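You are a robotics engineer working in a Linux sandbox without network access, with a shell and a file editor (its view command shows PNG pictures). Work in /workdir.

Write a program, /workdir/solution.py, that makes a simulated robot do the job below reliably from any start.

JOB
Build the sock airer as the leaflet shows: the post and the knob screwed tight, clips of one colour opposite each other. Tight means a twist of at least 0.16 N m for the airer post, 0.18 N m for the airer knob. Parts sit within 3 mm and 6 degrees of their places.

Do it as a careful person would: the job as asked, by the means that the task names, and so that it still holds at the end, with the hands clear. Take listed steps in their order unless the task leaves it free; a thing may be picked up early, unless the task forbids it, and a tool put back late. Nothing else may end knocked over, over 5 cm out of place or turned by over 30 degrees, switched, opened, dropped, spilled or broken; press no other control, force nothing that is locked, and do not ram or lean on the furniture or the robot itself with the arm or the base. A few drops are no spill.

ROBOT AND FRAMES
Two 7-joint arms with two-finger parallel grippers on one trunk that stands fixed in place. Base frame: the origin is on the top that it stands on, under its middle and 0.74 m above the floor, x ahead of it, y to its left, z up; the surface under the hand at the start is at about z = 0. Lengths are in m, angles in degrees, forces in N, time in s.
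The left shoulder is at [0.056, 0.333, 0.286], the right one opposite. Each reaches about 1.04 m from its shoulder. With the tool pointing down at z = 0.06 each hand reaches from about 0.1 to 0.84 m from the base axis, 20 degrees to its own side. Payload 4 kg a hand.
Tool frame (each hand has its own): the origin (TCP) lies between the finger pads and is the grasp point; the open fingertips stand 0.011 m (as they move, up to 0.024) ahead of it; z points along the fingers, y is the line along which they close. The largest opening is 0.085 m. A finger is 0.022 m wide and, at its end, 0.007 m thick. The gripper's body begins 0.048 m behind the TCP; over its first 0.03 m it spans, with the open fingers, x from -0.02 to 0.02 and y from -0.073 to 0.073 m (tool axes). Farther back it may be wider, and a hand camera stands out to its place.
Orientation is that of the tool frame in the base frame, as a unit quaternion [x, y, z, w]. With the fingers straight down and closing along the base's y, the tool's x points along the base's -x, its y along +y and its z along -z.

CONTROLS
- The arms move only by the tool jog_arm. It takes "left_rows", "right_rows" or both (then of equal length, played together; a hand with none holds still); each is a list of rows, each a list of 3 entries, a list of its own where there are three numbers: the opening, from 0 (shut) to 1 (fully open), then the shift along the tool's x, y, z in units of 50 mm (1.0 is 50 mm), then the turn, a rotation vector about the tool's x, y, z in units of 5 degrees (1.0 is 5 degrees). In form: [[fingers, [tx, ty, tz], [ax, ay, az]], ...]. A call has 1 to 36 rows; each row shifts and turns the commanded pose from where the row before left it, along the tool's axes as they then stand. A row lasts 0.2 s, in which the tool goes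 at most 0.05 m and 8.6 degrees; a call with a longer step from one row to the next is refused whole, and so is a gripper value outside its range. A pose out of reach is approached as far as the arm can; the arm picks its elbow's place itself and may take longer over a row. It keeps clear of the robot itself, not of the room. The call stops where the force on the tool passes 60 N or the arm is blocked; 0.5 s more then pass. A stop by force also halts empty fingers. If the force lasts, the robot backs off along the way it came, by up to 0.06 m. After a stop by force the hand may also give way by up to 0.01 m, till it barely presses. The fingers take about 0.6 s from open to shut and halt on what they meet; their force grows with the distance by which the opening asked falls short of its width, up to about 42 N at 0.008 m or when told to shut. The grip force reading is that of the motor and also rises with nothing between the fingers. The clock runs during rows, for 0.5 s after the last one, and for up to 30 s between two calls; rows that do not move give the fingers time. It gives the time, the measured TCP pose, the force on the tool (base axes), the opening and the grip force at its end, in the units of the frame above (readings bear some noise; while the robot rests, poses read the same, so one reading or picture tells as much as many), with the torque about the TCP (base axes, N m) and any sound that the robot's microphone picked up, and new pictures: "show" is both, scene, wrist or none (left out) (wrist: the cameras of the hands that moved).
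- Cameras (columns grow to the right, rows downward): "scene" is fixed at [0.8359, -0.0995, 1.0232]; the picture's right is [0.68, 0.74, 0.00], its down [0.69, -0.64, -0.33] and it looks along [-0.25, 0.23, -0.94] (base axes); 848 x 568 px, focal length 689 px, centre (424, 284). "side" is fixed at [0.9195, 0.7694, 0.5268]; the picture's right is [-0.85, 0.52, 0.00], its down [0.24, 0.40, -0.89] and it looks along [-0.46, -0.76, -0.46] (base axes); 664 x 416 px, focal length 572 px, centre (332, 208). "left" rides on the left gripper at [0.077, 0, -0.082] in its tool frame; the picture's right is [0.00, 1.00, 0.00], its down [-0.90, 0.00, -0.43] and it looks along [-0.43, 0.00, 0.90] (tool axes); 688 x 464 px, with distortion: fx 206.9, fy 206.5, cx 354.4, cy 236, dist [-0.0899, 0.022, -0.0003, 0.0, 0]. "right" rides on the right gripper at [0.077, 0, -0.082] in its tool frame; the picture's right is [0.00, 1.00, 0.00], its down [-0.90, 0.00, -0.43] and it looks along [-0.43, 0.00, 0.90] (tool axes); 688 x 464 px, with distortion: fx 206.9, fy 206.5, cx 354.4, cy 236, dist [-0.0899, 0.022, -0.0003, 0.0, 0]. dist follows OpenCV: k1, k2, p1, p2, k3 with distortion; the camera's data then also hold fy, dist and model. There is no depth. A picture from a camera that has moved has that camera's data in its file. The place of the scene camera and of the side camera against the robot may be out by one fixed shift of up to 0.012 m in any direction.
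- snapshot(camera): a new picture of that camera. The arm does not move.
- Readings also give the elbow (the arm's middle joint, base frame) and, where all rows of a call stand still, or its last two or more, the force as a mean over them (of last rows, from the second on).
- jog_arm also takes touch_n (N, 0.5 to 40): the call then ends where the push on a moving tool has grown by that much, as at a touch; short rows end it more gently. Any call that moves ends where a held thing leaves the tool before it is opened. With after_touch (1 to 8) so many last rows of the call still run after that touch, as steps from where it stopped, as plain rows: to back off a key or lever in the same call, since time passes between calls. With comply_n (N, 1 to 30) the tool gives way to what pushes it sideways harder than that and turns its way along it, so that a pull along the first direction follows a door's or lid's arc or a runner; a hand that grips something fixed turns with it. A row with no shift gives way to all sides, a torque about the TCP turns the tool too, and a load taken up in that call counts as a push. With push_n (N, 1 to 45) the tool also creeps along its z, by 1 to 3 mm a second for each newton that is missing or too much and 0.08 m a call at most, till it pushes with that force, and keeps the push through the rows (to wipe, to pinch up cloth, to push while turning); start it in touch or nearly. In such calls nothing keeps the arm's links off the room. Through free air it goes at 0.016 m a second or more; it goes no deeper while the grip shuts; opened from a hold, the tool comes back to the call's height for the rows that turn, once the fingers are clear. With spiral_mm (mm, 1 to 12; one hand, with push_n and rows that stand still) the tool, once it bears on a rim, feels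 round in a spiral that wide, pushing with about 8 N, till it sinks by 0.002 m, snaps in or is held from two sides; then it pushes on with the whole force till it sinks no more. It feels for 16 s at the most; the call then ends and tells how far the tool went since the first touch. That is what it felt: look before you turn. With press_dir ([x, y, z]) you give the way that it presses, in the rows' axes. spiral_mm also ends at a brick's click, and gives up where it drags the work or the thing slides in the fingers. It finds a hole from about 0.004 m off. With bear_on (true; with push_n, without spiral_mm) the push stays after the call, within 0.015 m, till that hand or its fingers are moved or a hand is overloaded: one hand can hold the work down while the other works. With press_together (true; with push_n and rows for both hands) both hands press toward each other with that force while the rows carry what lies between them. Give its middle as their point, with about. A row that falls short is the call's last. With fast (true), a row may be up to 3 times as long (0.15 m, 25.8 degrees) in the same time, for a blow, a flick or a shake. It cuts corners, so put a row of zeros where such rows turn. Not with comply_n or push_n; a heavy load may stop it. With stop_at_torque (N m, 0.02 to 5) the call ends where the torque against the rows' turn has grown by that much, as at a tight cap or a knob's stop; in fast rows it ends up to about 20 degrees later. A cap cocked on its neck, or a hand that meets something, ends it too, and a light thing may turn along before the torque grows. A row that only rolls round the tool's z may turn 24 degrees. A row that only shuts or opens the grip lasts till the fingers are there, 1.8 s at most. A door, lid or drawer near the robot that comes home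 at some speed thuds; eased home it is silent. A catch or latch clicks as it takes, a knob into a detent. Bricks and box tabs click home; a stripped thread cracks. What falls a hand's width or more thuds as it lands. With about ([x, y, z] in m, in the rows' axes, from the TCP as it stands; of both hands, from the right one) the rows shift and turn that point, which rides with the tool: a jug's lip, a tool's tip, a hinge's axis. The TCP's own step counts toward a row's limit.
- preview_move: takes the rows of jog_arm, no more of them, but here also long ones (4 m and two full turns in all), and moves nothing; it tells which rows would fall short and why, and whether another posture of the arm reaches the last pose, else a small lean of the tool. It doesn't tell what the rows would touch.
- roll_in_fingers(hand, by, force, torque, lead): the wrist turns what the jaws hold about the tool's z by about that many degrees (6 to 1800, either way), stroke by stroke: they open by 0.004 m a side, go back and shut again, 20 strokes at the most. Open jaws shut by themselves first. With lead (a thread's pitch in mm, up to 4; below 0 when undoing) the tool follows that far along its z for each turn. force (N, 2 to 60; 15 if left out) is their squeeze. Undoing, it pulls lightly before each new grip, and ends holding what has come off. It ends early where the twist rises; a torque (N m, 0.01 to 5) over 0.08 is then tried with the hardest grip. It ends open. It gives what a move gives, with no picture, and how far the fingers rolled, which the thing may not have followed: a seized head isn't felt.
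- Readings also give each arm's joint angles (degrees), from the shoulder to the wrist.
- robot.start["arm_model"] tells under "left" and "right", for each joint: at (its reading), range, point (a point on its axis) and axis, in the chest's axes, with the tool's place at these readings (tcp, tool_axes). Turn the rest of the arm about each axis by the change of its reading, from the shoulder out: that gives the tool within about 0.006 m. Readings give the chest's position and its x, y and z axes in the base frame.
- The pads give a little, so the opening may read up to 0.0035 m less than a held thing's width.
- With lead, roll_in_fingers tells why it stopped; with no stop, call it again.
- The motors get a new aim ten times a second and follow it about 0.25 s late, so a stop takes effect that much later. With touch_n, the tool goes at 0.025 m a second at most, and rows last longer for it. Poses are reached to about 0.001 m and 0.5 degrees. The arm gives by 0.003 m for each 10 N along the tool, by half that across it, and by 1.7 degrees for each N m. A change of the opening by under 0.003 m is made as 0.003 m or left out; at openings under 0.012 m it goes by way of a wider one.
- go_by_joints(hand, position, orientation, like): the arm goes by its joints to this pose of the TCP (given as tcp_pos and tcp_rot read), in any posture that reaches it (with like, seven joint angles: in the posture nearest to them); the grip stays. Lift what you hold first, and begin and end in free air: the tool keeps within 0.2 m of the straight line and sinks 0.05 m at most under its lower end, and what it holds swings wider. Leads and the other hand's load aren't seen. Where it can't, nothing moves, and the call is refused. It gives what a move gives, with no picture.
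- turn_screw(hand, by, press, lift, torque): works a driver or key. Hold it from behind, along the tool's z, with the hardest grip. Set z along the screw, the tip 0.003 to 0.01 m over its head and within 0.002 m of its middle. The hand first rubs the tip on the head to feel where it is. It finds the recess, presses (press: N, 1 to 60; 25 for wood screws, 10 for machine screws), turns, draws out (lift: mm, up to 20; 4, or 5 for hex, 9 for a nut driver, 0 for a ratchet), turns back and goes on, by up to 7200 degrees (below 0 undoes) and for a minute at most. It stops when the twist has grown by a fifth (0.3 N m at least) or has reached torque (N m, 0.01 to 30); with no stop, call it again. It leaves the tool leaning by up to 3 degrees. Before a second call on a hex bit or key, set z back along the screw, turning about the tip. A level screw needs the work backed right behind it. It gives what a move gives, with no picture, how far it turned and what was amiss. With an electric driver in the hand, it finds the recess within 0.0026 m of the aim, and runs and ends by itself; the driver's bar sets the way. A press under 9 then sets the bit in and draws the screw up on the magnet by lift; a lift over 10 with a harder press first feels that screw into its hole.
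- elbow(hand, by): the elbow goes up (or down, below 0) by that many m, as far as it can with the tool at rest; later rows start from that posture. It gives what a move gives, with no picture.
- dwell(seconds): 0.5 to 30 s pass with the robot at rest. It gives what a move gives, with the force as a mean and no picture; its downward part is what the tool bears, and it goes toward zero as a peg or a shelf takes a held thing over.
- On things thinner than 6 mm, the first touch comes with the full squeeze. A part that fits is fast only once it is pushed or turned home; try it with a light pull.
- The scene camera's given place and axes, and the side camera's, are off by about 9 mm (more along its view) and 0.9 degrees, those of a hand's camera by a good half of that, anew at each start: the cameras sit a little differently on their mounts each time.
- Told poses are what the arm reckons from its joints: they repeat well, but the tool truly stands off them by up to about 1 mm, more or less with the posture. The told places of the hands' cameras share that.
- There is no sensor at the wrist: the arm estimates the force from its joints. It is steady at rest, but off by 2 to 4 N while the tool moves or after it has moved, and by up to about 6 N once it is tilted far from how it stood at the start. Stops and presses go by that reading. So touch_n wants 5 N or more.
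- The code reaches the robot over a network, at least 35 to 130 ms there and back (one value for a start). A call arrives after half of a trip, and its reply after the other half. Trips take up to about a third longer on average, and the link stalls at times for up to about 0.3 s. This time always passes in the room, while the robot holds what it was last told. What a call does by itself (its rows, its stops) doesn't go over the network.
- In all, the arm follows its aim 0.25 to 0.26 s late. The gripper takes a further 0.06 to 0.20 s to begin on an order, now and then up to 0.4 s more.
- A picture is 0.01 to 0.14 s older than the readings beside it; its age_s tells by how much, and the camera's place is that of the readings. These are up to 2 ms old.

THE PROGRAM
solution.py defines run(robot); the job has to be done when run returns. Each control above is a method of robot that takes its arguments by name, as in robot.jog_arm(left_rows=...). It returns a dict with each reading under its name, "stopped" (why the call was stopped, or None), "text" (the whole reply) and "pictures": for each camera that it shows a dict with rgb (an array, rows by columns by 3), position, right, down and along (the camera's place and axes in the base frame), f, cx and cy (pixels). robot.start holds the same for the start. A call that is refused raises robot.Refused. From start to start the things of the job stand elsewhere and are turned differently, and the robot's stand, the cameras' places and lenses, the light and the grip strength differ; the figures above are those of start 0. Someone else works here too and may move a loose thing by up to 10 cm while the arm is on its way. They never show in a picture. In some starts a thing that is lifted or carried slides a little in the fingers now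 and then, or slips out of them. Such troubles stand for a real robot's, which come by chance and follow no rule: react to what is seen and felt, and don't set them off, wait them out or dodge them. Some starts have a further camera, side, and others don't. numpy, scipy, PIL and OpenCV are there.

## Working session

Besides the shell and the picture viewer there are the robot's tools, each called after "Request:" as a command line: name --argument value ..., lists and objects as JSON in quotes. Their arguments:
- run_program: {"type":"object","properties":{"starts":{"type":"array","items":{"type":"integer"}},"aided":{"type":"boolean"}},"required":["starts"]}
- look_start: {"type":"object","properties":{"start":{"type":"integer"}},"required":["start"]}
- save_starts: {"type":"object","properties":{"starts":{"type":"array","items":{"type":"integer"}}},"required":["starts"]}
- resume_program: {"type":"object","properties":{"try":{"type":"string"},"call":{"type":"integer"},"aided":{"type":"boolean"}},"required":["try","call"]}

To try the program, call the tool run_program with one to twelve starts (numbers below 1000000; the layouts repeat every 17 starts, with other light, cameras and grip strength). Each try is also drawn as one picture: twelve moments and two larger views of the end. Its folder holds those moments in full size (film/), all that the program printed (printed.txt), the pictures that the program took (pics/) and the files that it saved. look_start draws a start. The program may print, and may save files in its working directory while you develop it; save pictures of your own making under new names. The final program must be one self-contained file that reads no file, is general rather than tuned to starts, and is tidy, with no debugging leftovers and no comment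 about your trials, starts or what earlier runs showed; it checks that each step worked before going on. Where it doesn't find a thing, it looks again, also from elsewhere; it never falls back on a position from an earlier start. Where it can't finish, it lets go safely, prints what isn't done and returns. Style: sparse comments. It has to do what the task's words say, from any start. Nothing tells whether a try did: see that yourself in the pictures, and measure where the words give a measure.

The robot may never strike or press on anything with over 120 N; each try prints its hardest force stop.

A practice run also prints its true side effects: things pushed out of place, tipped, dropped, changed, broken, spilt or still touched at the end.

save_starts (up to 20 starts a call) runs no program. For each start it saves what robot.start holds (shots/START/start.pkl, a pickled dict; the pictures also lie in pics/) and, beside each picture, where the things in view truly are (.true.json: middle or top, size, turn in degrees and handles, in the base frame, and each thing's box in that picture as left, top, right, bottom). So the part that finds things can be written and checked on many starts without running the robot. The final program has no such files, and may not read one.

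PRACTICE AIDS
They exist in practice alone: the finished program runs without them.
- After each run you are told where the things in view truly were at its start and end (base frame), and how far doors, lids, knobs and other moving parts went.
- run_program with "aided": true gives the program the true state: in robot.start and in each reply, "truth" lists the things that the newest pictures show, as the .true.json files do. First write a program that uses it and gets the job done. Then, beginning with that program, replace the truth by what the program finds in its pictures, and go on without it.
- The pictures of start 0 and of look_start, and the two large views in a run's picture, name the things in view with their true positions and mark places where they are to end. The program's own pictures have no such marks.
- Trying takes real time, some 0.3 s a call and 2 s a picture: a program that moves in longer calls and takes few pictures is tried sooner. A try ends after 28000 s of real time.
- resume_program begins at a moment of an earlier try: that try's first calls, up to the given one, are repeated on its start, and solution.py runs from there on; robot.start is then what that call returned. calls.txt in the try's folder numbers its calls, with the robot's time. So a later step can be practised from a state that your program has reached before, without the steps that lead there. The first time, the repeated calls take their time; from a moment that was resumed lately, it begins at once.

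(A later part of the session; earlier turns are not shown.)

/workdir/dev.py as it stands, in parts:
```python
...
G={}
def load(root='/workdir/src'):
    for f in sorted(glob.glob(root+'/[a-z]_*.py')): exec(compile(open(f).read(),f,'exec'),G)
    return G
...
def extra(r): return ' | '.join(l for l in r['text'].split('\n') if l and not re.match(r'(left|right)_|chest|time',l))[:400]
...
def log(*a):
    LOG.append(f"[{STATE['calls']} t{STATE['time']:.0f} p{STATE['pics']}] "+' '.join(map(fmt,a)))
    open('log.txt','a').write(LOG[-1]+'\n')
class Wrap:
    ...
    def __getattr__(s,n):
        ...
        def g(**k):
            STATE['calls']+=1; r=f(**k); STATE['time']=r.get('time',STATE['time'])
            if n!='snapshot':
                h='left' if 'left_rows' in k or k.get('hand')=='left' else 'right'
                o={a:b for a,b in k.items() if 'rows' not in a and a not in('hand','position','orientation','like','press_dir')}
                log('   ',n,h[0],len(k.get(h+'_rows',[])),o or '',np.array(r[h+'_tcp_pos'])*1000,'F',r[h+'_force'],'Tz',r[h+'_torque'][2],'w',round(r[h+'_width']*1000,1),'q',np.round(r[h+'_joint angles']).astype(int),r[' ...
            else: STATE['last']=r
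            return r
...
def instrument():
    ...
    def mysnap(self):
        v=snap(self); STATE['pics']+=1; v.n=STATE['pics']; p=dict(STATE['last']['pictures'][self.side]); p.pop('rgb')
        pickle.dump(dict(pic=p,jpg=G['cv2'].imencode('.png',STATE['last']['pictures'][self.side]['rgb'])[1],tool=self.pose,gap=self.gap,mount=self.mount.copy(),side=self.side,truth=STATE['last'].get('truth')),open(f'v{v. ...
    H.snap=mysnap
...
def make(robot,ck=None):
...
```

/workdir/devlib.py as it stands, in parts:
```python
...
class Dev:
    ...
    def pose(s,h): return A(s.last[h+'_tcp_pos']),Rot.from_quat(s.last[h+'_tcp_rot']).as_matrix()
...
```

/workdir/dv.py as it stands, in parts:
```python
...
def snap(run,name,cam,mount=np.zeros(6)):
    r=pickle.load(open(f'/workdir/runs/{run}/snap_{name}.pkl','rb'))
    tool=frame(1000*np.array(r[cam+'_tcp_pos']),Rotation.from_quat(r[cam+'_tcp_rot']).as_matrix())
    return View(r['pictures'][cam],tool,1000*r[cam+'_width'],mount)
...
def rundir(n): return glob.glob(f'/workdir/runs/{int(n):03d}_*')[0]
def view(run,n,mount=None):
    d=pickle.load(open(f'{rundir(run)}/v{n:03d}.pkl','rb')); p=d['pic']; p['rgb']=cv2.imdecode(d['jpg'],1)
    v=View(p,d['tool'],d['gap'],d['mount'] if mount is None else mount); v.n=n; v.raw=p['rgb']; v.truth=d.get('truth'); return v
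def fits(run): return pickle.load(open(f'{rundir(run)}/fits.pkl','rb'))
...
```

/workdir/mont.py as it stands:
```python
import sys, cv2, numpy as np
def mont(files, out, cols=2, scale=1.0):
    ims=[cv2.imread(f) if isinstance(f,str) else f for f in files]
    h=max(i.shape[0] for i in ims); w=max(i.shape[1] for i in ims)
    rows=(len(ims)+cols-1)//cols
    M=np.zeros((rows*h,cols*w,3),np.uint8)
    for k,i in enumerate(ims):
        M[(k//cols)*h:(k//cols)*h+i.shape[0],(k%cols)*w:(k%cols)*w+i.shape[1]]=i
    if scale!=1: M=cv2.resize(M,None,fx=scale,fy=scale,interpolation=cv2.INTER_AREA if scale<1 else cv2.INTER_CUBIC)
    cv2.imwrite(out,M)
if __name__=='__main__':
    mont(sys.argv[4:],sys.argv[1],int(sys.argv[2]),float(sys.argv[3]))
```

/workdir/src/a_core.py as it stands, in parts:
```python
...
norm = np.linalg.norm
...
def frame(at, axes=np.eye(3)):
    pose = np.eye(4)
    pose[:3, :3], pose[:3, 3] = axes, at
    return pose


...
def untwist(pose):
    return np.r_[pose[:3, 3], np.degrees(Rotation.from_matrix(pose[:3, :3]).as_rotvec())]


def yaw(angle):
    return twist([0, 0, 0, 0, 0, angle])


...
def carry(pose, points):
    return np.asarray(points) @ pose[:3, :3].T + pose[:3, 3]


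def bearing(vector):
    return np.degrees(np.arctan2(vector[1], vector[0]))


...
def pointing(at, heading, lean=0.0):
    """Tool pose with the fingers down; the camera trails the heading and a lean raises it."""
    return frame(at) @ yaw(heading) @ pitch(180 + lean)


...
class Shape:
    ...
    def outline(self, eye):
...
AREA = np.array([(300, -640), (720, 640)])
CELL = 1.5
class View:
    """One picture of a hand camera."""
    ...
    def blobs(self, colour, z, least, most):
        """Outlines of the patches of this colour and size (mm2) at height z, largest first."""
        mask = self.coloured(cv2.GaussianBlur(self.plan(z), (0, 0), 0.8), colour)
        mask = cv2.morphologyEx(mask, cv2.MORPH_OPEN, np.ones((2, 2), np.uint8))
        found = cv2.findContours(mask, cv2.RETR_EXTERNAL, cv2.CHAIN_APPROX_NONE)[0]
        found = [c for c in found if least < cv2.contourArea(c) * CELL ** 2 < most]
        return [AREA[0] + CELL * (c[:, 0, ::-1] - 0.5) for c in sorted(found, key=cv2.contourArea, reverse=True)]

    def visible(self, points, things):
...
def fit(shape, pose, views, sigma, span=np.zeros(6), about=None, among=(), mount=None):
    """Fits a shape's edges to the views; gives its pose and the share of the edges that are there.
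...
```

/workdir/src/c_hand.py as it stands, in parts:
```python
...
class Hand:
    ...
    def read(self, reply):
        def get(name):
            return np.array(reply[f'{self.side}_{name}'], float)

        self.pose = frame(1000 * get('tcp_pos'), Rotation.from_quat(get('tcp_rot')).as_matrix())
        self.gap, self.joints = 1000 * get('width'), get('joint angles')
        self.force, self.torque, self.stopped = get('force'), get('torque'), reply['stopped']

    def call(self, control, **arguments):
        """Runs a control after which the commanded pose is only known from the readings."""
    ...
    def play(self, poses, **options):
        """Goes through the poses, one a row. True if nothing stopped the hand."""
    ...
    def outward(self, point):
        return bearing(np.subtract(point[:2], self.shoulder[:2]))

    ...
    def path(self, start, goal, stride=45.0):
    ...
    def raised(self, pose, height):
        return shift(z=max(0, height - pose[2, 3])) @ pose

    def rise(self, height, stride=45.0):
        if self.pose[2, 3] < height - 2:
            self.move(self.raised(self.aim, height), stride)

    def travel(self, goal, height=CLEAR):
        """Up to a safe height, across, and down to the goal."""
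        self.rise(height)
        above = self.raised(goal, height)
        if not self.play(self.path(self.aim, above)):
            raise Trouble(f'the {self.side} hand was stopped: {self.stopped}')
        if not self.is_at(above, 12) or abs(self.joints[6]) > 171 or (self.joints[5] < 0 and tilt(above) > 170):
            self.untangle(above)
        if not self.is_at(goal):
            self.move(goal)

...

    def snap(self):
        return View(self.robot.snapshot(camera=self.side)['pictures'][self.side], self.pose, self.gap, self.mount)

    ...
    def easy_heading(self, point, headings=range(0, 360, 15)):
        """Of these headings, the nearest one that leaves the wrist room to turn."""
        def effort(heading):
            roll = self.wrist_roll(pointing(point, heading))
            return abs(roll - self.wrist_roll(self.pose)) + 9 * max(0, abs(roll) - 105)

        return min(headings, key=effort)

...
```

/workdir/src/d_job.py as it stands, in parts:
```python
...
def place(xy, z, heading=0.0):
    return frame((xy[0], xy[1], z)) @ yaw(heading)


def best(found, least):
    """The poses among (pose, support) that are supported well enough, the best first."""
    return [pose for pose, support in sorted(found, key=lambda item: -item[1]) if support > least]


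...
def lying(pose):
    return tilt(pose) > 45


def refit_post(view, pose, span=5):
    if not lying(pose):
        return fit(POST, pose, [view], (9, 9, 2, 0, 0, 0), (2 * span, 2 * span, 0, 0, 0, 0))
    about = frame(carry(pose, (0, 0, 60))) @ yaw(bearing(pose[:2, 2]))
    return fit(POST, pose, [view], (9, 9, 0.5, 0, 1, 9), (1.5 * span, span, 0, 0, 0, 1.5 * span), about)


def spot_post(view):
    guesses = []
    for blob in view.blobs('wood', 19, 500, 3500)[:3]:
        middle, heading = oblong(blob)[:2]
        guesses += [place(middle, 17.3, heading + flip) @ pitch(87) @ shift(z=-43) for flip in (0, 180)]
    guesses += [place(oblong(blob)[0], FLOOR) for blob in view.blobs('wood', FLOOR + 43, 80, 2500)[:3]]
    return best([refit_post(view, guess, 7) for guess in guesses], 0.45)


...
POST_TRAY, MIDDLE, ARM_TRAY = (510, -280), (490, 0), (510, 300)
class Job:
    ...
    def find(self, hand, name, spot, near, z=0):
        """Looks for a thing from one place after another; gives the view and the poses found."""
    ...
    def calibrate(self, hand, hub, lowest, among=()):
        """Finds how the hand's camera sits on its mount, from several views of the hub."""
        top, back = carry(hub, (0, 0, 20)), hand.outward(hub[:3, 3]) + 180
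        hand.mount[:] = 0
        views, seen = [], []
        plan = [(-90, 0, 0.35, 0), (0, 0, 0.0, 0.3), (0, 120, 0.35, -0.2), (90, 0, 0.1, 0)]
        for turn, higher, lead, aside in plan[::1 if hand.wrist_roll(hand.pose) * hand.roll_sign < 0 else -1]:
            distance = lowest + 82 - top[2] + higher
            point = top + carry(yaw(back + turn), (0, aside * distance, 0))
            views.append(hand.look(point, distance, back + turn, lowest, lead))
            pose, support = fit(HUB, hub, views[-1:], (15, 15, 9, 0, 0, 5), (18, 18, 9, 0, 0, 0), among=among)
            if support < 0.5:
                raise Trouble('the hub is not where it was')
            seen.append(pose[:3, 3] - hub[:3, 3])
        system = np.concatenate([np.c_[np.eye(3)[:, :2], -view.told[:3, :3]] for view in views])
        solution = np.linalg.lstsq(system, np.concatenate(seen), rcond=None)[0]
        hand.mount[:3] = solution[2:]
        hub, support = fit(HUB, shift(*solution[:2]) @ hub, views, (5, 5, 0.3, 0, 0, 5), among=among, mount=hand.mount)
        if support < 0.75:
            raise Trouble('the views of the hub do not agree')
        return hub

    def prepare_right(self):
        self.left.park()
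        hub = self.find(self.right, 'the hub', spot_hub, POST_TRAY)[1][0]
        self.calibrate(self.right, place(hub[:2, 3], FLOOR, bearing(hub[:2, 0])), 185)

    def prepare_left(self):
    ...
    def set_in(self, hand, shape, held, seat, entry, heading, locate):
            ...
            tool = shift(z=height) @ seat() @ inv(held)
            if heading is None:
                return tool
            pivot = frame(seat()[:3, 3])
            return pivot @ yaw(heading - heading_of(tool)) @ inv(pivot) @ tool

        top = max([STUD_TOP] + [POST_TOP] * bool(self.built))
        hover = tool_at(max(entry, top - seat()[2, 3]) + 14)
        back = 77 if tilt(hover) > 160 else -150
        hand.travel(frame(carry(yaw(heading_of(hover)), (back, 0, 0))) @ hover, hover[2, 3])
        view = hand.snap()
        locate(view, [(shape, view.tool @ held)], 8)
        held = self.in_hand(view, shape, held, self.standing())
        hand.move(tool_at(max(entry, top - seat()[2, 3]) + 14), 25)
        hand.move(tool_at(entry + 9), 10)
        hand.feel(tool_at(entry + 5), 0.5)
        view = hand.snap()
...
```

Request:
run_program --starts '[0]'

```text
start 0: the program ran to its end; ended at 36 s after 26 calls; force stops 0; side effects: sa tray l is still touched; picture: runs/016_start0/film.png
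truly, at the start (base frame, m): airer foot middle [0.487, 0.071, 0.021], turned 154.0 degrees; airer hub middle [0.474, -0.193, 0.014], turned -112.0 degrees; airer arm middle [0.599, 0.263, 0.07], turned 86.0 degrees; orange sock clip middle [0.607, 0.364, 0.047], turned 86.0 degrees; airer arm middle [0.543, 0.267, 0.07], turned 86.0 degrees; blue sock clip middle [0.495, 0.372, 0.047], turned 86.0 degrees; airer arm middle [0.487, 0.271, 0.07], turned 86.0 degrees; orange sock clip middle [0.551, 0.368, 0.047], turned 86.0 degrees; airer arm middle [0.432, 0.275, 0.07], turned 86.0 degrees; blue sock clip middle [0.439, 0.376, 0.047], turned 86.0 degrees; lock disc middle [0.584, -0.175, 0.009], turned 90.0 degrees; airer post middle [0.521, -0.313, 0.019], turned 11.0 degrees; airer knob middle [0.584, -0.275, 0.023], turned 90.0 degrees; airer arm tray middle [0.518, 0.31, 0.037], turned 86.0 degrees; airer post tray middle [0.524, -0.225, 0.009], turned 90.0 degrees; sock airer leaflet middle [0.223, -0.042, 0.133], turned 94.0 degrees
truly, at the end (base frame, m): airer foot middle [0.487, 0.071, 0.021], turned 154.0 degrees; airer hub middle [0.474, -0.193, 0.014], turned -112.0 degrees; airer arm middle [0.599, 0.263, 0.07], turned 86.0 degrees; orange sock clip middle [0.607, 0.364, 0.047], turned 86.0 degrees; airer arm middle [0.543, 0.267, 0.07], turned 86.0 degrees; blue sock clip middle [0.495, 0.372, 0.047], turned 86.0 degrees; airer arm middle [0.487, 0.271, 0.07], turned 86.0 degrees; orange sock clip middle [0.551, 0.368, 0.047], turned 86.0 degrees; airer arm middle [0.432, 0.275, 0.07], turned 86.0 degrees; blue sock clip middle [0.439, 0.376, 0.047], turned 86.0 degrees; lock disc middle [0.584, -0.175, 0.009], turned 90.0 degrees; airer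 post middle [0.521, -0.313, 0.019], turned 12.0 degrees; airer knob middle [0.584, -0.275, 0.023], turned 90.0 degrees; airer post tray middle [0.524, -0.225, 0.009], turned 90.0 degrees; airer arm tray middle [0.518, 0.31, 0.037], turned 86.0 degrees; sock airer leaflet middle [0.223, -0.042, 0.133], turned 94.0 degrees
[26 t36 p8] FAIL KeyError('text') ['    if isinstance(a,dict): return extra(a)', '                                  ~~~~~^^^', '  File "/workdir/dev.py", line 11, in extra', "    def extra(r): return ' | '.join(l for l in r['text'].split('\\n') if l and not re.match(r'(left|right)_|chest|time',l))[:400]", '                                               ~^^^^^^^^', "KeyError: 'text'"]
[26 t36 p8] FAIL KeyError('text') ['    if isinstance(a,dict): return extra(a)', '
```

```bash
cd /workdir && cut -c1-200 runs/016_start0/log.txt; ls runs/016_start0 | head -30; python3 dv.py 16 6 7 8
```

```text
[0 t0 p0] STEP 0
[1 t1 p0]     jog_arm l 1  [429.5 333.  280.2] F [-0.8, -1.6, 1.9] Tz -0.17 w 85.10 q [-55  32 -84  99  33  79 145] 
[2 t4 p0]     jog_arm l 13  [450.2 490.8 280.4] F [0.4, -1.1, 1.6] Tz -0.05 w 85.10 q [-57  25 -51  90  19  75  79] 
[3 t7 p0]     jog_arm r 10  [ 519.8 -318.4  235.5] F [-1.2, -0.6, 0.2] Tz -0.11 w 85.10 q [ -6  24 -11  89   5  66  99] 
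[4 t7 p1]   fit HUB [1] 1.00 [ 477.3  -187.1    10.56] tilt 0.00 hd -21.44 d [ -0.32  -1.62   6.56   0.     0.   -21.44]
[5 t8 p1]     jog_arm r 3  [ 495.1 -236.1  184.7] F [-0.8, -0.1, 1.4] Tz 0.00 w 85.10 q [  3  26 -14  97   7  58  91] 
[6 t8 p2]   fit HUB [2] 1.00 [ 476.65 -186.84    9.95] tilt 0.00 hd -21.58 d [-0.71  0.    5.95  0.    0.   -0.14]
[7 t11 p2]     jog_arm r 11  [ 499.8 -101.4  304.6] F [-0.2, 0.0, 0.3] Tz -0.01 w 85.10 q [31 26  6 73 -2 81 -6] 
[8 t11 p3]   fit HUB [3] 1.00 [ 482.62 -196.72    8.42] tilt 0.00 hd -21.79 d [ 8.46 -7.01  4.42  0.    0.   -0.34]
[9 t13 p3]     jog_arm r 6  [ 428.8 -282.4  184.5] F [-0.5, 0.5, 0.9] Tz 0.05 w 85.10 q [ 14  17   8 111  -3  52  16] 
[10 t13 p4]   fit HUB [4] 1.00 [ 481.02 -194.7     9.35] tilt 0.00 hd -21.51 d [ 6.23 -5.71  5.35  0.    0.   -0.07]
[11 t16 p4]     jog_arm r 11  [ 479.8 -194.5  184.5] F [-1.1, -0.8, 0.4] Tz -0.06 w 85.10 q [ 37  26  28  99 -14  58 -75] 
[12 t16 p5]   fit HUB [5] 1.00 [ 472.86 -199.49   10.13] tilt 0.00 hd -21.83 d [  0.39 -13.15   6.13   0.     0.    -0.39]
[12 t16 p5]   fit HUB [2, 3, 4, 5] 1.00 [ 474.82 -193.13    4.02] tilt 0.00 hd -21.71 d [-0.28  0.18  0.02  0.    0.   -0.27] mount [-0.8  -0.59  7.45 -0.66 -0.69 -0.23]
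[12 t16 p5] STEP 1
[13 t18 p5]     jog_arm r 2  [ 480.  -194.4  235.2] F [-0.2, 0.4, -0.4] Tz -0.06 w 85.10 q [ 38  23  29  94 -12  66 -77] 
[14 t20 p5]     jog_arm r 5  [463.6  26.4 234.9] F [-1.0, 0.6, 1.1] Tz 0.10 w 85.10 q [ 51  35  18  73 -11  74 -78] 
[15 t20 p6]   fit FOOT [6] 0.90 [487.74  71.45  -0.77] tilt 0.00 hd 0.00 d [-1.26 -0.3  -0.77  0.    0.    0.  ]
[15 t20 p6]   fit FOOT [6] 0.17 [ 318.42 -119.39    0.04] tilt 0.00 hd 0.00 d [-0.33 -1.39  0.04  0.    0.    0.  ]
[16 t23 p6]     jog_arm r 7  [ 499.1 -240.5  234.7] F [-0.3, -0.1, 2.2] Tz -0.05 w 85.10 q [ 32  24  30  92 -13  67 -74] 
[17 t24 p6]     jog_arm r 1  [ 500.1 -242.5  234.8] F [-0.5, 1.3, 0.9] Tz -0.07 w 85.10 q [ 32  24  30  92 -13  67 -74] 
[18 t24 p7]   fit POST [7] 0.50 [549.59 521.52  14.76] tilt 86.78 hd 79.97 d [-0.14 10.66 -8.29 10.37 -0.22 -0.54]
[18 t24 p7]   fit POST [7] 0.49 [552.98 617.91  14.97] tilt 86.89 hd -84.43 d [-0.03 -7.27 -2.22 -5.66 -0.11  0.3 ]
[18 t24 p7]   fit POST [7] 0.45 [ 505.5  -316.41   14.96] tilt 86.99 hd 11.24 d [-0.19 -0.17 -5.39  0.65 -0.01 -0.03]
[18 t24 p7]   fit POST [7] 0.76 [ 593.46 -298.44   15.46] tilt 87.40 hd -168.11 d [-0.33  0.71  1.52 -0.    0.4   0.  ]
[18 t24 p7]   fit POST [7] 0.35 [552.82 482.71   3.34] tilt 0.00 hd 0.00 d [-3.68 -4.54 -0.66  0.    0.    0.  ]
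[18 t24 p7]   fit POST [7] 0.28 [ 539.55 -311.1     3.85] tilt 0.00 hd 0.00 d [-10.18  -4.24  -0.15   0.     0.     0.  ]
[19 t26 p7]     jog_arm r 2  [ 530.6 -255.6  235.1] F [-1.8, 0.1, 0.8] Tz -0.08 w 85.10 q [ 30  28  33  87 -16  69 -85] 
[20 t27 p7]     jog_arm r 3  [ 530.  -255.2  106.5] F [-0.3, -0.8, 0.5] Tz 0.01 w 85.10 q [ 28  37  29  98 -22  50 -79] 
[21 t27 p8]   fit POST [8] 0.77 [ 591.89 -299.69   17.11] tilt 88.81 hd -169.74 d [-1.57  0.9   1.87  1.02  1.41 -0.05]
[22 t28 p8]     jog_arm r 2  [ 529.7 -255.5  105.9] F [-0.5, 0.0, 0.1] Tz -0.01 w 28.90 q [ 28  37  29  98 -22  50 -79] 
[23 t30 p8]     jog_arm r 1  [ 529.7 -255.5  109.9] F [-0.6, 0.2, -0.4] Tz 0.01 w 28.90 q [ 28  37  29  98 -22  50 -79] 
[24 t33 p8]     jog_arm r 13  [ 540.9 -310.   110.3] F [0.2, 1.4, 0.1] Tz -0.24 w 28.90 q [ 18  28  26 123 -72  19 -99] 
[25 t34 p8]     jog_arm r 2  [ 540.5 -310.3   59.5] F [-0.5, 0.0, 1.2] Tz -0.19 w 28.90 q [  15   36   22  125 -102   18  -70] 
[26 t36 p8] FAIL KeyError('text') ['    if isinstance(a,dict): return extra(a)', '                                  ~~~~~^^^', '  File "/workdir/dev.py", line 11, in extra', "    def extra(r): return 
calls.txt
ck_0.pkl
ck_1.pkl
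film
film.png
fits.pkl
log.txt
pics
printed.txt
solution.py
v001.pkl
v002.pkl
v003.pkl
v004.pkl
v005.pkl
v006.pkl
v007.pkl
v008.pkl
```

View /workdir/view/a.png

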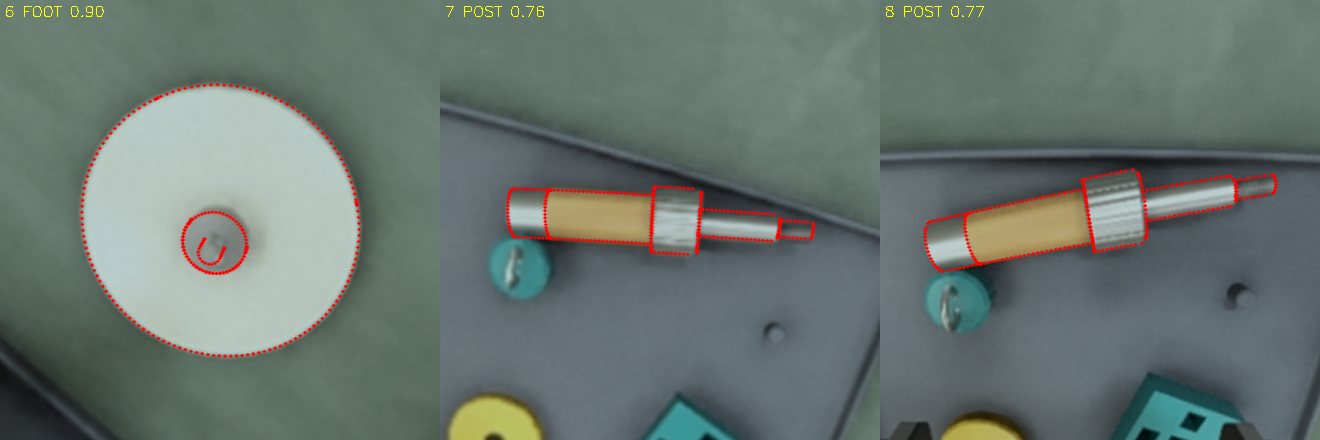

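```bash
cd /workdir && python3 - <<'E'
s=open('dev.py').read()
s=s.replace("if isinstance(a,dict): return extra(a)","if isinstance(a,dict) and 'text' in a: return extra(a)")
open('dev.py','w').write(s)
s=open('src/a_core.py').read()
s=s.replace('''        return [AREA[0] + CELL * (c[:, 0, ::-1] - 0.5) for c in sorted(found, key=cv2.contourArea, reverse=True)]
''','''        found = [AREA[0] + CELL * c[:, 0, ::-1] for c in sorted(found, key=cv2.contourArea, reverse=True)]
        return [outline for outline in found if norm(outline.mean(0) - self.pose[:2, 3]) < 1.1 * (self.pose[2, 3] - z)]
''')
open('src/a_core.py','w').write(s)
s=open('src/d_job.py').read()
a=s.index("        top, back = carry(hub"); b=s.index("            pose, support = fit(HUB, hub, views[-1:]")
s=s[:a]+'''        hand.mount[:] = 0
        views, seen = [], []
        first = hand.easy_heading(hub[:3, 3], hand.outward(hub[:3, 3]) + np.array([-90, 90]))
        inward = carry(yaw(hand.outward(hub[:3, 3])), (-70, 0, 0))
        for turn, higher, aside in ((0, 110, 0), (0, 0, 0), (180, 0, 0), (180, 110, 0), (180, 55, 1)):
            hand.travel(pointing((*hub[:2, 3], lowest + higher) + aside * inward, first + turn), lowest)
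            views.append(hand.snap())
'''+s[b:]
s=s.replace('''        self.calibrate(self.right, place(hub[:2, 3], FLOOR, bearing(hub[:2, 0])), 185)
''','''        post = self.find(self.right, 'the post', spot_post, POST_TRAY)[1][0]
        self.calibrate(self.right, place(hub[:2, 3], FLOOR, bearing(hub[:2, 0])), 90 if lying(post) else 185)
''')
s=s.replace("return best([refit_post(view, guess, 7) for guess in guesses], 0.45)","return best([refit_post(view, guess, 7) for guess in guesses], 0.5)")
open('src/d_job.py','w').write(s)
E
cat > lg.sh <<'E'
#!/bin/bash
# lg.sh RUN [from-line-regex] : compact log
f=$(ls -d /workdir/runs/$(printf %03d $1)_*)/log.txt
awk -v p="${2:-.}" '$0~p{on=1} on' $f | sed -E 's/ +/ /g; s/\[ /[/g; s/jog_arm/j/; s/the push on the tool grew by[^,]*/TOUCH/' | grep -E "${3:-.}" | cut -c1-${4:-210}
E
chmod +x lg.sh
```

```text
(no output)
```

Request:
run_program --starts '[0]'

```text
start 0: the program ran to its end; ended at 50 s after 35 calls; force stops 0; side effects: sa post is still touched; picture: runs/017_start0/film.png
truly, at the start (base frame, m): airer foot middle [0.487, 0.071, 0.021], turned 154.0 degrees; airer hub middle [0.474, -0.193, 0.014], turned -112.0 degrees; airer arm middle [0.599, 0.263, 0.07], turned 86.0 degrees; orange sock clip middle [0.607, 0.364, 0.047], turned 86.0 degrees; airer arm middle [0.543, 0.267, 0.07], turned 86.0 degrees; blue sock clip middle [0.495, 0.372, 0.047], turned 86.0 degrees; airer arm middle [0.487, 0.271, 0.07], turned 86.0 degrees; orange sock clip middle [0.551, 0.368, 0.047], turned 86.0 degrees; airer arm middle [0.432, 0.275, 0.07], turned 86.0 degrees; blue sock clip middle [0.439, 0.376, 0.047], turned 86.0 degrees; lock disc middle [0.584, -0.175, 0.009], turned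 90.0 degrees; airer post middle [0.521, -0.313, 0.019], turned 11.0 degrees; airer knob middle [0.584, -0.275, 0.023], turned 90.0 degrees; airer arm tray middle [0.518, 0.31, 0.037], turned 86.0 degrees; airer post tray middle [0.524, -0.225, 0.009], turned 90.0 degrees; sock airer leaflet middle [0.223, -0.042, 0.133], turned 94.0 degrees
truly, at the end (base frame, m): airer foot middle [0.487, 0.071, 0.021], turned 154.0 degrees; airer hub middle [0.474, -0.193, 0.014], turned -112.0 degrees; airer arm middle [0.597, 0.281, 0.07], turned 85.0 degrees; orange sock clip middle [0.605, 0.382, 0.047], turned 85.0 degrees; airer arm middle [0.541, 0.285, 0.07], turned 85.0 degrees; blue sock clip middle [0.494, 0.391, 0.047], turned 85.0 degrees; airer arm middle [0.485, 0.29, 0.07], turned 85.0 degrees; orange sock clip middle [0.549, 0.386, 0.047], turned 85.0 degrees; airer arm middle [0.43, 0.294, 0.07], turned 85.0 degrees; blue sock clip middle [0.438, 0.395, 0.047], turned 85.0 degrees; lock disc middle [0.584, -0.175, 0.009], turned 90.0 degrees; airer post middle [0.515, 0.219, 0.128], turned -99.0 degrees; airer knob middle [0.584, -0.275, 0.023], turned 90.0 degrees; airer arm tray middle [0.517, 0.329, 0.037], turned 85.0 degrees; sock airer leaflet middle [0.223, -0.042, 0.133], turned 94.0 degrees; blue pyjama top middle [0.496, 0.829, 0.035], its own corners (two of the hem, then the upper outer ends) [[0.472, 0.889, 0.001], [0.519, 0.838, 0.001], [0.485, 0.723, 0.001], [0.457, 0.804, 0.001]], the middle of its top edge [0.474, 0.813, 0.077], 17% lying open
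[35 t50 p11] FAIL Trouble('the airer is not where it was') ['File "/workdir/dev.py", line 71, in main', 'dir/src/d_job.py", line 277, in set_post', 'rkdir/src/d_job.py", line 209, in set_in', 'rkdir/src/d_job.py", line 248, in locate']
[35 t50 p11] FAIL Trouble('the airer is not where it was') ['File "/workdir/dev.py", line 71, in mai
```

```bash
cd /workdir && ./lg.sh 17 '^\[12 '; python3 dv.py 17 10 11 -11
```

```text
awk: warning: escape sequence `\[' treated as plain `['
awk: cmd. line:1: (FILENAME=/workdir/runs/017_start0/log.txt FNR=1) fatal: invalid regexp: unbalanced [: /^[12 /
```

View /workdir/view/a.png

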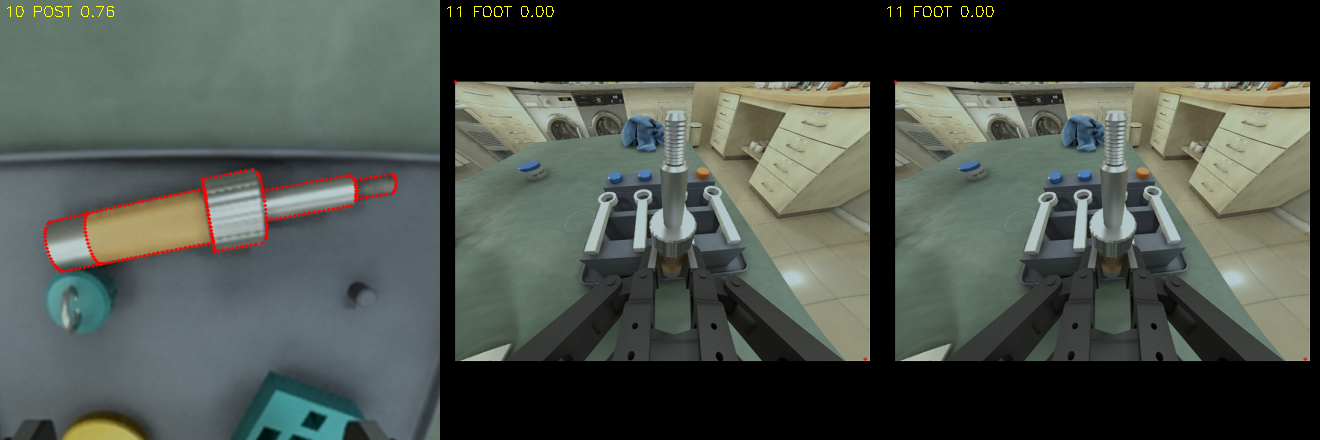

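```bash
cd /workdir && sed -i 's/back = 77 if tilt(hover) > 160 else -150/back = 77 if tilt(hover) > 160 else 150/' src/d_job.py && cat > lg.sh <<'E'
#!/bin/bash
# lg.sh RUN [first call [last call [grep]]] : compact log
f=$(ls -d /workdir/runs/$(printf %03d $1)_*)/log.txt
awk -v a="${2:-0}" -v b="${3:-99999}" '{n=substr($1,2)+0} n>=a && n<=b' $f | sed -E 's/ +/ /g; s/\[ /[/g; s/ \]/]/g; s/jog_arm/j/; s/ tilt 0.00//' | grep -E "${4:-.}" | cut -c1-${5:-230}
E
./lg.sh 17 12 40 | grep -v "fit POST \[7\|fit POST \[9"
```

```text
[12 t16 p5] fit HUB [5] 1.00 [472.82 -198.52 10.45] hd -21.72 d [0.02 -12.62 6.45 0. 0. -0.21]
[13 t18 p5] j r 3 [477.9 -186.7 200.8] F [-0.1, 0.5, -0.6] Tz -0.03 w 85.10 q [49 28 44 98 -22 63 -68] 
[14 t18 p6] fit HUB [6] 1.00 [472.8 -199.5 9.39] hd -21.75 d [0.36 -13.55 5.39 0. 0. -0.25]
[15 t19 p6] j r 2 [411. -210.2 145.3] F [0.2, 0.2, 0.6] Tz -0.15 w 85.10 q [51 25 43 116 -23 48 -65] 
[16 t19 p7] fit HUB [7] 1.00 [473.8 -198.51 9.32] hd -21.62 d [0.93 -12.25 5.32 0. 0. -0.12]
[16 t19 p7] fit HUB [3, 4, 5, 6, 7] 0.90 [475.07 -193.57 4.02] hd -22.05 d [0.15 -0.15 0.02 0. 0. -0.55] mount [-0.79 0.51 8.58 -0.28 -0.75 0.17]
[16 t19 p7] STEP 1
[17 t20 p7] j r 2 [411.4 -210.9 235.3] F [-0.5, -0.1, -0.4] Tz -0.08 w 85.10 q [56 16 48 107 -13 63 -74] 
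[18 t22 p7] j r 6 [463. 27.7 234.3] F [-0.4, -0.6, 1.5] Tz -0.03 w 85.10 q [61 37 37 73 -22 77 -70] 
[19 t22 p8] fit FOOT [8] 0.90 [488.59 70.6 -0.91] hd 0.00 d [-2.66 -1.15 -0.91 0. 0. 0.]
[19 t22 p8] fit FOOT [8] 0.18 [317.85 -118.48 0.14] hd 0.00 d [-0.9 -2.73 0.14 0. 0. 0.]
[20 t25 p8] j r 7 [499.9 -242.9 234.9] F [-0.2, 0.9, 0.0] Tz -0.03 w 85.10 q [43 27 47 93 -21 69 -66] 
[22 t26 p9] j r 2 [528.9 -255.3 234.9] F [-0.6, 0.2, 0.2] Tz -0.01 w 85.10 q [40 32 50 88 -25 72 -77] 
[23 t27 p9] j r 3 [529.5 -255.9 106.1] F [-1.3, 0.1, 0.4] Tz -0.02 w 85.10 q [36 41 44 98 -34 55 -69] 
[24 t27 p10] fit POST [10] 0.76 [591.71 -299.63 16.67] tilt 88.54 hd -169.92 d [-0.98 0.37 0.98 1.11 0.93 -0.05]
[25 t29 p10] j r 2 [529. -255.8 106.] F [-1.3, 0.0, 0.1] Tz -0.02 w 28.90 q [36 41 44 98 -34 55 -69] 
[26 t30 p10] j r 1 [528.8 -255.8 110.4] F [-1.1, -0.3, -0.6] Tz -0.13 w 28.90 q [37 41 44 98 -34 55 -69] 
[27 t33 p10] j r 13 [540.3 -309.3 110.3] F [0.0, 1.6, 0.0] Tz -0.22 w 28.90 q [34 33 48 123 -80 30 -94] 
[28 t34 p10] j r 2 [540.4 -308.2 59.5] F [-1.0, 0.5, 0.9] Tz -0.25 w 28.90 q [30 40 43 126 -99 31 -77] 
[29 t36 p10] j r 7 {'touch_n': 7} [540.9 -308.9 31.8] F [-0.3, 1.6, 1.8] Tz -0.23 w 28.90 q [29 45 43 126 -108 34 -70] 
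[30 t38 p10] j r 2 [540.9 -308.9 32.1] F [0.0, 1.5, 2.3] Tz -0.24 w 22.00 q [29 45 43 126 -108 34 -70] 
[31 t39 p10] j r 4 [540. -308.9 57.6] F [-0.8, 0.9, -1.1] Tz -0.17 w 22.00 q [30 41 43 126 -100 31 -76] 
[32 t40 p10] j r 4 [539.7 -308.4 200.1] F [0.1, 1.0, -2.1] Tz -0.33 w 22.00 q [49 27 68 117 -57 41 -116] 
[33 t48 p10] j r 36 [515.1 141.6 118.6] F [2.4, 1.6, -1.1] Tz -0.21 w 22.00 q [62 45 25 115 27 -35 -33] 
[34 t50 p10] j r 5 [512.1 203.3 108.4] F [2.4, -0.8, 0.6] Tz 0.17 w 22.00 q [44 56 18 100 59 -60 -33] 
[35 t50 p11] fit FOOT [11] 0.00 [488.59 70.6 0.] hd 0.00 d [0. 0. 0. 0. 0. 0.]
[35 t50 p11] FAIL Trouble('the airer is not where it was') ['File "/workdir/dev.py", line 71, in main', 'dir/src/d_job.py", line 277, in set_post', 'rkdir/src/d_job.py", line 209, in set_in', 'rkdir/src/d_job.py", line 248, in loc
```

```bash
cd /workdir && cat > /tmp/t2.py <<'E'
import sys; sys.path.insert(0,'/workdir')
from dv import *
for run,ns in((17,range(3,8)),(16,range(2,6))):
  V=[view(run,n,np.zeros(6)) for n in ns]
  for v in V: print(untwist(inv(v.tool)@v.told))
  F=[f for f in fits(run) if len(f[1])>1][0]; p=F[2]; m=pickle.load(open(rundir(run)+'/v008.pkl','rb'))['mount'].copy()
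  for i in range(5):
    p,s=fit(HUB,p,V,(5,5,.3,0,0,5),mount=m); print(untwist(p),s,m)
  for v in V:
    q,s=fit(HUB,p,[v],(5,5,5,0,0,5)); print('   ',untwist(q)-untwist(p),s)
E
python3 /tmp/t2.py
```

```text
[ 76.3    0.77 -81.99 -20.21 -20.02  88.31]
[ 76.44   0.51 -82.09 -20.16 -20.05  88.4 ]
[ 77.28  -0.25 -82.2  -19.89 -19.85  88.35]
[ 77.26  -0.58 -81.6  -19.83 -19.92  88.35]
[ 77.01  -0.87 -82.09 -19.81 -19.86  88.34]
[ 475.08 -193.57    4.05    0.      0.    -22.06] 0.9018518518518519 [-0.78  0.53  8.55 -0.28 -0.76  0.18]
[ 475.08 -193.57    4.07    0.      0.    -22.06] 0.9009259259259259 [-0.78  0.54  8.53 -0.28 -0.76  0.18]
[ 475.08 -193.57    4.09    0.      0.    -22.06] 0.9009259259259259 [-0.78  0.55  8.51 -0.28 -0.76  0.18]
[ 475.08 -193.57    4.11    0.      0.    -22.06] 0.9009259259259259 [-0.78  0.56  8.49 -0.28 -0.76  0.18]
[ 475.08 -193.57    4.14    0.      0.    -22.06] 0.9018518518518519 [-0.78  0.56  8.47 -0.28 -0.76  0.18]
    [ 0.23 -0.17 -1.03  0.    0.   -0.03] 1.0
    [-0.02 -0.24 -0.39  0.    0.   -0.02] 1.0
    [-1.17  0.56 -0.65  0.    0.   -0.02] 1.0
    [-0.27  0.5  -1.63  0.    0.   -0.09] 1.0
    [ 0.35  0.34 -0.74  0.    0.    0.01] 1.0
[ 76.44   0.6  -81.79 -20.1  -19.98  88.35]
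[ 77.46   0.24 -81.95 -19.99 -19.84  88.36]
[ 77.78  -0.26 -81.77 -20.12 -19.83  88.3 ]
[ 77.22  -0.6  -82.21 -19.78 -19.95  88.46]
[ 474.82 -193.13    4.04    0.      0.    -21.71] 1.0 [-0.8  -0.58  7.43 -0.66 -0.69 -0.23]
[ 474.82 -193.13    4.06    0.      0.    -21.71] 1.0 [-0.8  -0.57  7.42 -0.66 -0.69 -0.23]
[ 474.82 -193.13    4.08    0.      0.    -21.71] 1.0 [-0.8  -0.56  7.4  -0.66 -0.69 -0.23]
[ 474.82 -193.13    4.1     0.      0.    -21.71] 1.0 [-0.8  -0.55  7.38 -0.66 -0.69 -0.23]
[ 474.82 -193.13    4.11    0.      0.    -21.71] 1.0 [-0.8  -0.55  7.37 -0.66 -0.69 -0.23]
    [ 0.01 -0.08 -0.45  0.    0.    0.06] 1.0
    [-0.33 -0.44 -1.32  0.    0.    0.06] 1.0
    [-0.01  0.14 -0.42  0.    0.    0.  ] 1.0
    [ 0.   -0.1   0.36  0.    0.   -0.09] 1.0
```

```bash
cd /workdir && cat > /tmp/t3.py <<'E'
import sys; sys.path.insert(0,'/workdir')
from dv import *
for k in range(7):
    v=snap('006_start0',f'hubR{k}','right'); print(untwist(inv(v.tool)@v.told))
for k in range(5):
    r=pickle.load(open(f'shots/{k}/start.pkl','rb'))
    for cam in('left','right'):
        tool=frame(1000*np.array(r[cam+'_tcp_pos']),Rotation.from_quat(r[cam+'_tcp_rot']).as_matrix())
        v=View(r['pictures'][cam],tool,85,np.zeros(6)); print(k,cam,untwist(inv(v.tool)@v.told),r['pictures'][cam]['age_s'])
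print({k:v for k,v in r['pictures']['right'].items() if k!='rgb'}, r['right_tcp_rot'])
E
python3 /tmp/t3.py
cat > solution.py <<'E'
import sys; sys.path.insert(0,'/workdir')
import dev, numpy as np
def run(robot):
    job,w=dev.make(robot); G=dev.G; h=job.right; U=G['untwist']; inv=np.linalg.inv
    out=[]
    for at,hd in (((478,-187,200),-75),((478,-187,90),-75),((478,-187,90),-255),((478,-187,200),-255)):
        goal=G['pointing'](at,hd); h.play(h.path(h.aim,goal)); print('goal',at,hd); print('  reply',U(inv(goal)@h.pose))
        for i in range(3):
            v=h.snap(); print('  cam  ',U(inv(goal)@v.told),dev.STATE['last']['pictures']['right']['age_s'])
            a=h.aim; h.call('dwell',seconds=0.5); h.aim=a; print('  dwell',U(inv(goal)@h.pose),h.joints)
E
```

```text
[ 76.6    0.   -82.   -20.06 -20.18  88.26]
[ 76.24  -0.2  -81.85 -19.98 -20.1   88.28]
[ 75.99  -0.14 -81.46 -20.02 -20.15  88.21]
[ 76.74   0.52 -81.75 -20.16 -20.02  88.33]
[ 77.62   0.54 -81.66 -20.13 -19.85  88.4 ]
[ 77.7   -0.36 -81.76 -19.92 -19.92  88.32]
[ 77.47   0.67 -81.81 -19.99 -19.85  88.36]
0 left [ 76.64   0.1  -80.95 -19.97 -20.14  88.29] 0.102
0 right [ 76.2    0.   -81.9  -20.07 -20.16  88.24] 0.102
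1 left [ 76.84   0.19 -80.35 -19.86 -20.03  88.42] 0.098
1 right [ 76.63  -0.99 -82.16 -19.86 -20.05  88.32] 0.087
2 left [ 77.    -0.25 -80.4  -20.05 -19.87  88.36] 0.043
2 right [ 77.5    0.6  -81.7  -20.09 -19.82  88.41] 0.02
3 left [ 76.96  -0.1  -80.45 -19.96 -20.05  88.36] 0.017
3 right [ 76.96  -0.55 -81.45 -19.95 -20.03  88.32] 0.029
4 left [ 77.1   -0.1  -80.5  -20.01 -20.08  88.39] 0.099
4 right [ 77.4    0.54 -81.7  -19.96 -20.05  88.41] 0.112
{'position': array([ 0.38, -0.04,  0.32]), 'right': array([ 0.,  1., -0.]), 'down': array([0.9 , 0.  , 0.43]), 'along': array([ 0.43, -0.  , -0.9 ]), 'f': 206.9, 'cx': 354.4, 'cy': 236.0, 'fy': 206.5, 'dist': array([-0.09,  0.02, -0.  ,  0.  ,  0.  ]), 'model': 'radial', 'age_s': 0.112} [0.0, 1.0, -0.001, 0.0]
```

Request:
run_program --starts '[0]'

```text
start 0: the program ran to its end; ended at 25 s after 28 calls; force stops 0; side effects: none; picture: runs/018_start0/film.png
truly, at the start (base frame, m): airer foot middle [0.487, 0.071, 0.021], turned 154.0 degrees; airer hub middle [0.474, -0.193, 0.014], turned -112.0 degrees; airer arm middle [0.599, 0.263, 0.07], turned 86.0 degrees; orange sock clip middle [0.607, 0.364, 0.047], turned 86.0 degrees; airer arm middle [0.543, 0.267, 0.07], turned 86.0 degrees; blue sock clip middle [0.495, 0.372, 0.047], turned 86.0 degrees; airer arm middle [0.487, 0.271, 0.07], turned 86.0 degrees; orange sock clip middle [0.551, 0.368, 0.047], turned 86.0 degrees; airer arm middle [0.432, 0.275, 0.07], turned 86.0 degrees; blue sock clip middle [0.439, 0.376, 0.047], turned 86.0 degrees; lock disc middle [0.584, -0.175, 0.009], turned 90.0 degrees; airer post middle [0.521, -0.313, 0.019], turned 11.0 degrees; airer knob middle [0.584, -0.275, 0.023], turned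 90.0 degrees; airer arm tray middle [0.518, 0.31, 0.037], turned 86.0 degrees; airer post tray middle [0.524, -0.225, 0.009], turned 90.0 degrees; sock airer leaflet middle [0.223, -0.042, 0.133], turned 94.0 degrees
truly, at the end (base frame, m): airer foot middle [0.487, 0.071, 0.021], turned 154.0 degrees; airer hub middle [0.474, -0.193, 0.014], turned -112.0 degrees; airer arm middle [0.599, 0.263, 0.07], turned 86.0 degrees; orange sock clip middle [0.607, 0.364, 0.047], turned 86.0 degrees; airer arm middle [0.543, 0.267, 0.07], turned 86.0 degrees; blue sock clip middle [0.495, 0.372, 0.047], turned 86.0 degrees; airer arm middle [0.487, 0.271, 0.07], turned 86.0 degrees; orange sock clip middle [0.551, 0.368, 0.047], turned 86.0 degrees; airer arm middle [0.432, 0.275, 0.07], turned 86.0 degrees; blue sock clip middle [0.439, 0.376, 0.047], turned 86.0 degrees; lock disc middle [0.584, -0.175, 0.009], turned 90.0 degrees; airer post middle [0.521, -0.313, 0.019], turned 11.0 degrees; airer knob middle [0.584, -0.275, 0.023], turned 90.0 degrees; airer post tray middle [0.524, -0.225, 0.009], turned 90.0 degrees; airer arm tray middle [0.518, 0.31, 0.037], turned 86.0 degrees; sock airer leaflet middle [0.223, -0.042, 0.133], turned 94.0 degrees
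goal (478, -187, 200) -75
  reply [-0.12  0.07  0.5  -0.    0.   -0.11]
  cam   [ 76.67   0.56 -81.8  -20.11 -19.97  88.24] 0.102
  dwell [-0.05  0.19  0.7   0.07  0.09  0.05] [ 10.2  24.8 -12.1  96.3   5.8  59.5  80.9]
  cam   [ 76.74   0.68 -81.6  -20.08 -19.95  88.3 ] 0.092
  dwell [-0.05  0.19  0.7   0.07  0.09  0.05] [ 10.2  24.8 -12.1  96.3   5.8  59.5  80.9]
  cam   [ 76.74   0.68 -81.6  -20.08 -19.95  88.3 ] 0.092
  dwell [-0.05  0.19  0.7   0.07  0.09  0.05] [ 10.2  24.8 -12.1  96.3   5.8  59.5  80.9]
goal (478, -187, 90) -75
  reply [0.36 0.2  0.2  0.07 0.09 0.05]
  cam   [ 76.69   0.88 -81.6  -20.03 -20.01  88.28] 0.088
  dwell [-0.16 -0.56  0.1   0.07  0.09  0.05] [ 11.3  34.5 -10.7 104.6   9.   41.7  78.2]
  cam   [ 76.31   0.36 -81.7  -20.11 -19.93  88.31] 0.101
  dwell [-0.16 -0.56  0.2   0.07  0.09  0.05] [ 11.3  34.5 -10.7 104.6   9.   41.7  78.2]
  cam   [ 76.31   0.36 -81.6  -20.1  -19.94  88.31] 0.091
  dwell [-0.16 -0.56  0.1   0.07  0.09  0.05] [ 11.3  34.5 -10.7 104.6   9.   41.7  78.2]
goal (478, -187, 90) -255
  reply [ 0.04  0.63  0.5   0.09 -0.07  0.21]
  cam   [ 77.45  -0.06 -81.3  -19.8  -20.09  88.47] 0.086
  dwell [ 0.31  0.39  0.3   0.09 -0.07  0.05] [ 45.1  38.3  39.8 106.1 -32.6  47.6 -63.6]
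  cam   [ 77.65  -0.42 -81.5  -19.81 -20.06  88.32] 0.089
  dwell [ 0.31  0.39  0.4   0.09 -0.07  0.05] [ 45.1  38.3  39.8 106.1 -32.6  47.6 -63.6]
  cam   [ 77.65  -0.42 -81.5  -19.81 -20.06  88.32] 0.092
  dwell [ 0.31  0.39  0.4   0.09 -0.07  0.05] [ 45.1  38.3  39.8 106.1 -32.6  47.6 -63.6]
goal (478, -187, 200) -255
  reply [ 0.42 -0.41 -0.4   0.16  0.02  0.05]
  cam   [ 77.83  -0.68 -81.9  -19.78 -20.11  88.3 ] 0.095
  dwell [ 0.3  -0.33  0.    0.16  0.02  0.05] [ 49.7  28.6  45.9  97.9 -22.7  63.2 -71.8]
  cam   [ 77.63  -0.73 -81.6  -19.82 -20.07  88.31] 0.108
  dwell [ 0.2  -0.36  0.    0.09 -0.07  0.05] [ 49.7  28.6  45.9  97.9 -22.7  63.2 -71.8]
  cam   [ 77.63  -0.73 -81.7  -19.82 -20.07  88.31] 0.088
  dwell [ 0.3  -0.33  0.    0.09 -0.07  0.05] [ 49.7  28.6  45.9  97.9 -22.7  63.2 -71.8]
```

```bash
cd /workdir && python3 - <<'E'
s=open('src/c_hand.py').read()
s=s.replace('''    def snap(self):
''','''    def settle(self):
        aim = self.aim
        self.call('dwell', seconds=0.6)
        self.aim = aim

    def snap(self):
        self.settle()
''')
s=s.replace('''        self.rise(height)
        above = self.raised(goal, height)
''','''        self.rise(height)
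        above = self.raised(goal, max(height, self.aim[2, 3]))
''')
open('src/c_hand.py','w').write(s)
s=open('dev.py').read()
s=s.replace("            if n!='snapshot':\n","            if n=='dwell': pass\n            elif n!='snapshot':\n")
s=s.replace("side=self.side,","side=self.side,joints=self.joints,")
open('dev.py','w').write(s)
E
cat > solution.py <<'E'
import sys; sys.path.insert(0,'/workdir')
import dev, numpy as np
def run(robot):
    job,w=dev.make(robot); G=dev.G; h=job.right; U=G['untwist']; inv=np.linalg.inv
    for at,hd,ln in (((478,-187,200),-75,0),((478,-187,90),-75,0),((478,-187,90),-165,0),((478,-187,90),-255,0),((478,-187,200),-255,0),((400,-187,140),-255,0),((478,-120,140),-255,0),((478,-187,200),-165,0),((400,-187,140),-165,0),((478,-250,140),-75,0),((478,-187,90),-75,0),((478,-230,110),-90,30),((478,-280,110),-90,50),((478,-330,110),-90,65),((478,-330,160),-90,65)):
        goal=G['pointing'](at,hd,ln); h.play(h.path(h.aim,goal)); h.snap()
E
```

```text
(no output)
```

Request:
run_program --starts '[0]'

```text
start 0: the program ran to its end; ended at 46 s after 45 calls; force stops 0; side effects: none; picture: runs/019_start0/film.png
truly, at the start (base frame, m): airer foot middle [0.487, 0.071, 0.021], turned 154.0 degrees; airer hub middle [0.474, -0.193, 0.014], turned -112.0 degrees; airer arm middle [0.599, 0.263, 0.07], turned 86.0 degrees; orange sock clip middle [0.607, 0.364, 0.047], turned 86.0 degrees; airer arm middle [0.543, 0.267, 0.07], turned 86.0 degrees; blue sock clip middle [0.495, 0.372, 0.047], turned 86.0 degrees; airer arm middle [0.487, 0.271, 0.07], turned 86.0 degrees; orange sock clip middle [0.551, 0.368, 0.047], turned 86.0 degrees; airer arm middle [0.432, 0.275, 0.07], turned 86.0 degrees; blue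 sock clip middle [0.439, 0.376, 0.047], turned 86.0 degrees; lock disc middle [0.584, -0.175, 0.009], turned 90.0 degrees; airer post middle [0.521, -0.313, 0.019], turned 11.0 degrees; airer knob middle [0.584, -0.275, 0.023], turned 90.0 degrees; airer arm tray middle [0.518, 0.31, 0.037], turned 86.0 degrees; airer post tray middle [0.524, -0.225, 0.009], turned 90.0 degrees; sock airer leaflet middle [0.223, -0.042, 0.133], turned 94.0 degrees
truly, at the end (base frame, m): airer foot middle [0.487, 0.071, 0.021], turned 154.0 degrees; airer hub middle [0.474, -0.193, 0.014], turned -112.0 degrees; airer arm middle [0.599, 0.263, 0.07], turned 86.0 degrees; orange sock clip middle [0.607, 0.364, 0.047], turned 86.0 degrees; airer arm middle [0.543, 0.267, 0.07], turned 86.0 degrees; blue sock clip middle [0.495, 0.372, 0.047], turned 86.0 degrees; airer arm middle [0.487, 0.271, 0.07], turned 86.0 degrees; orange sock clip middle [0.551, 0.368, 0.047], turned 86.0 degrees; airer arm middle [0.432, 0.275, 0.07], turned 86.0 degrees; blue sock clip middle [0.439, 0.376, 0.047], turned 86.0 degrees; lock disc middle [0.584, -0.175, 0.009], turned 90.0 degrees; airer post middle [0.521, -0.313, 0.019], turned 11.0 degrees; airer knob middle [0.584, -0.275, 0.023], turned 90.0 degrees; airer post tray middle [0.524, -0.225, 0.009], turned 90.0 degrees; airer arm tray middle [0.518, 0.31, 0.037], turned 86.0 degrees; sock airer leaflet middle [0.223, -0.042, 0.133], turned 94.0 degrees
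```

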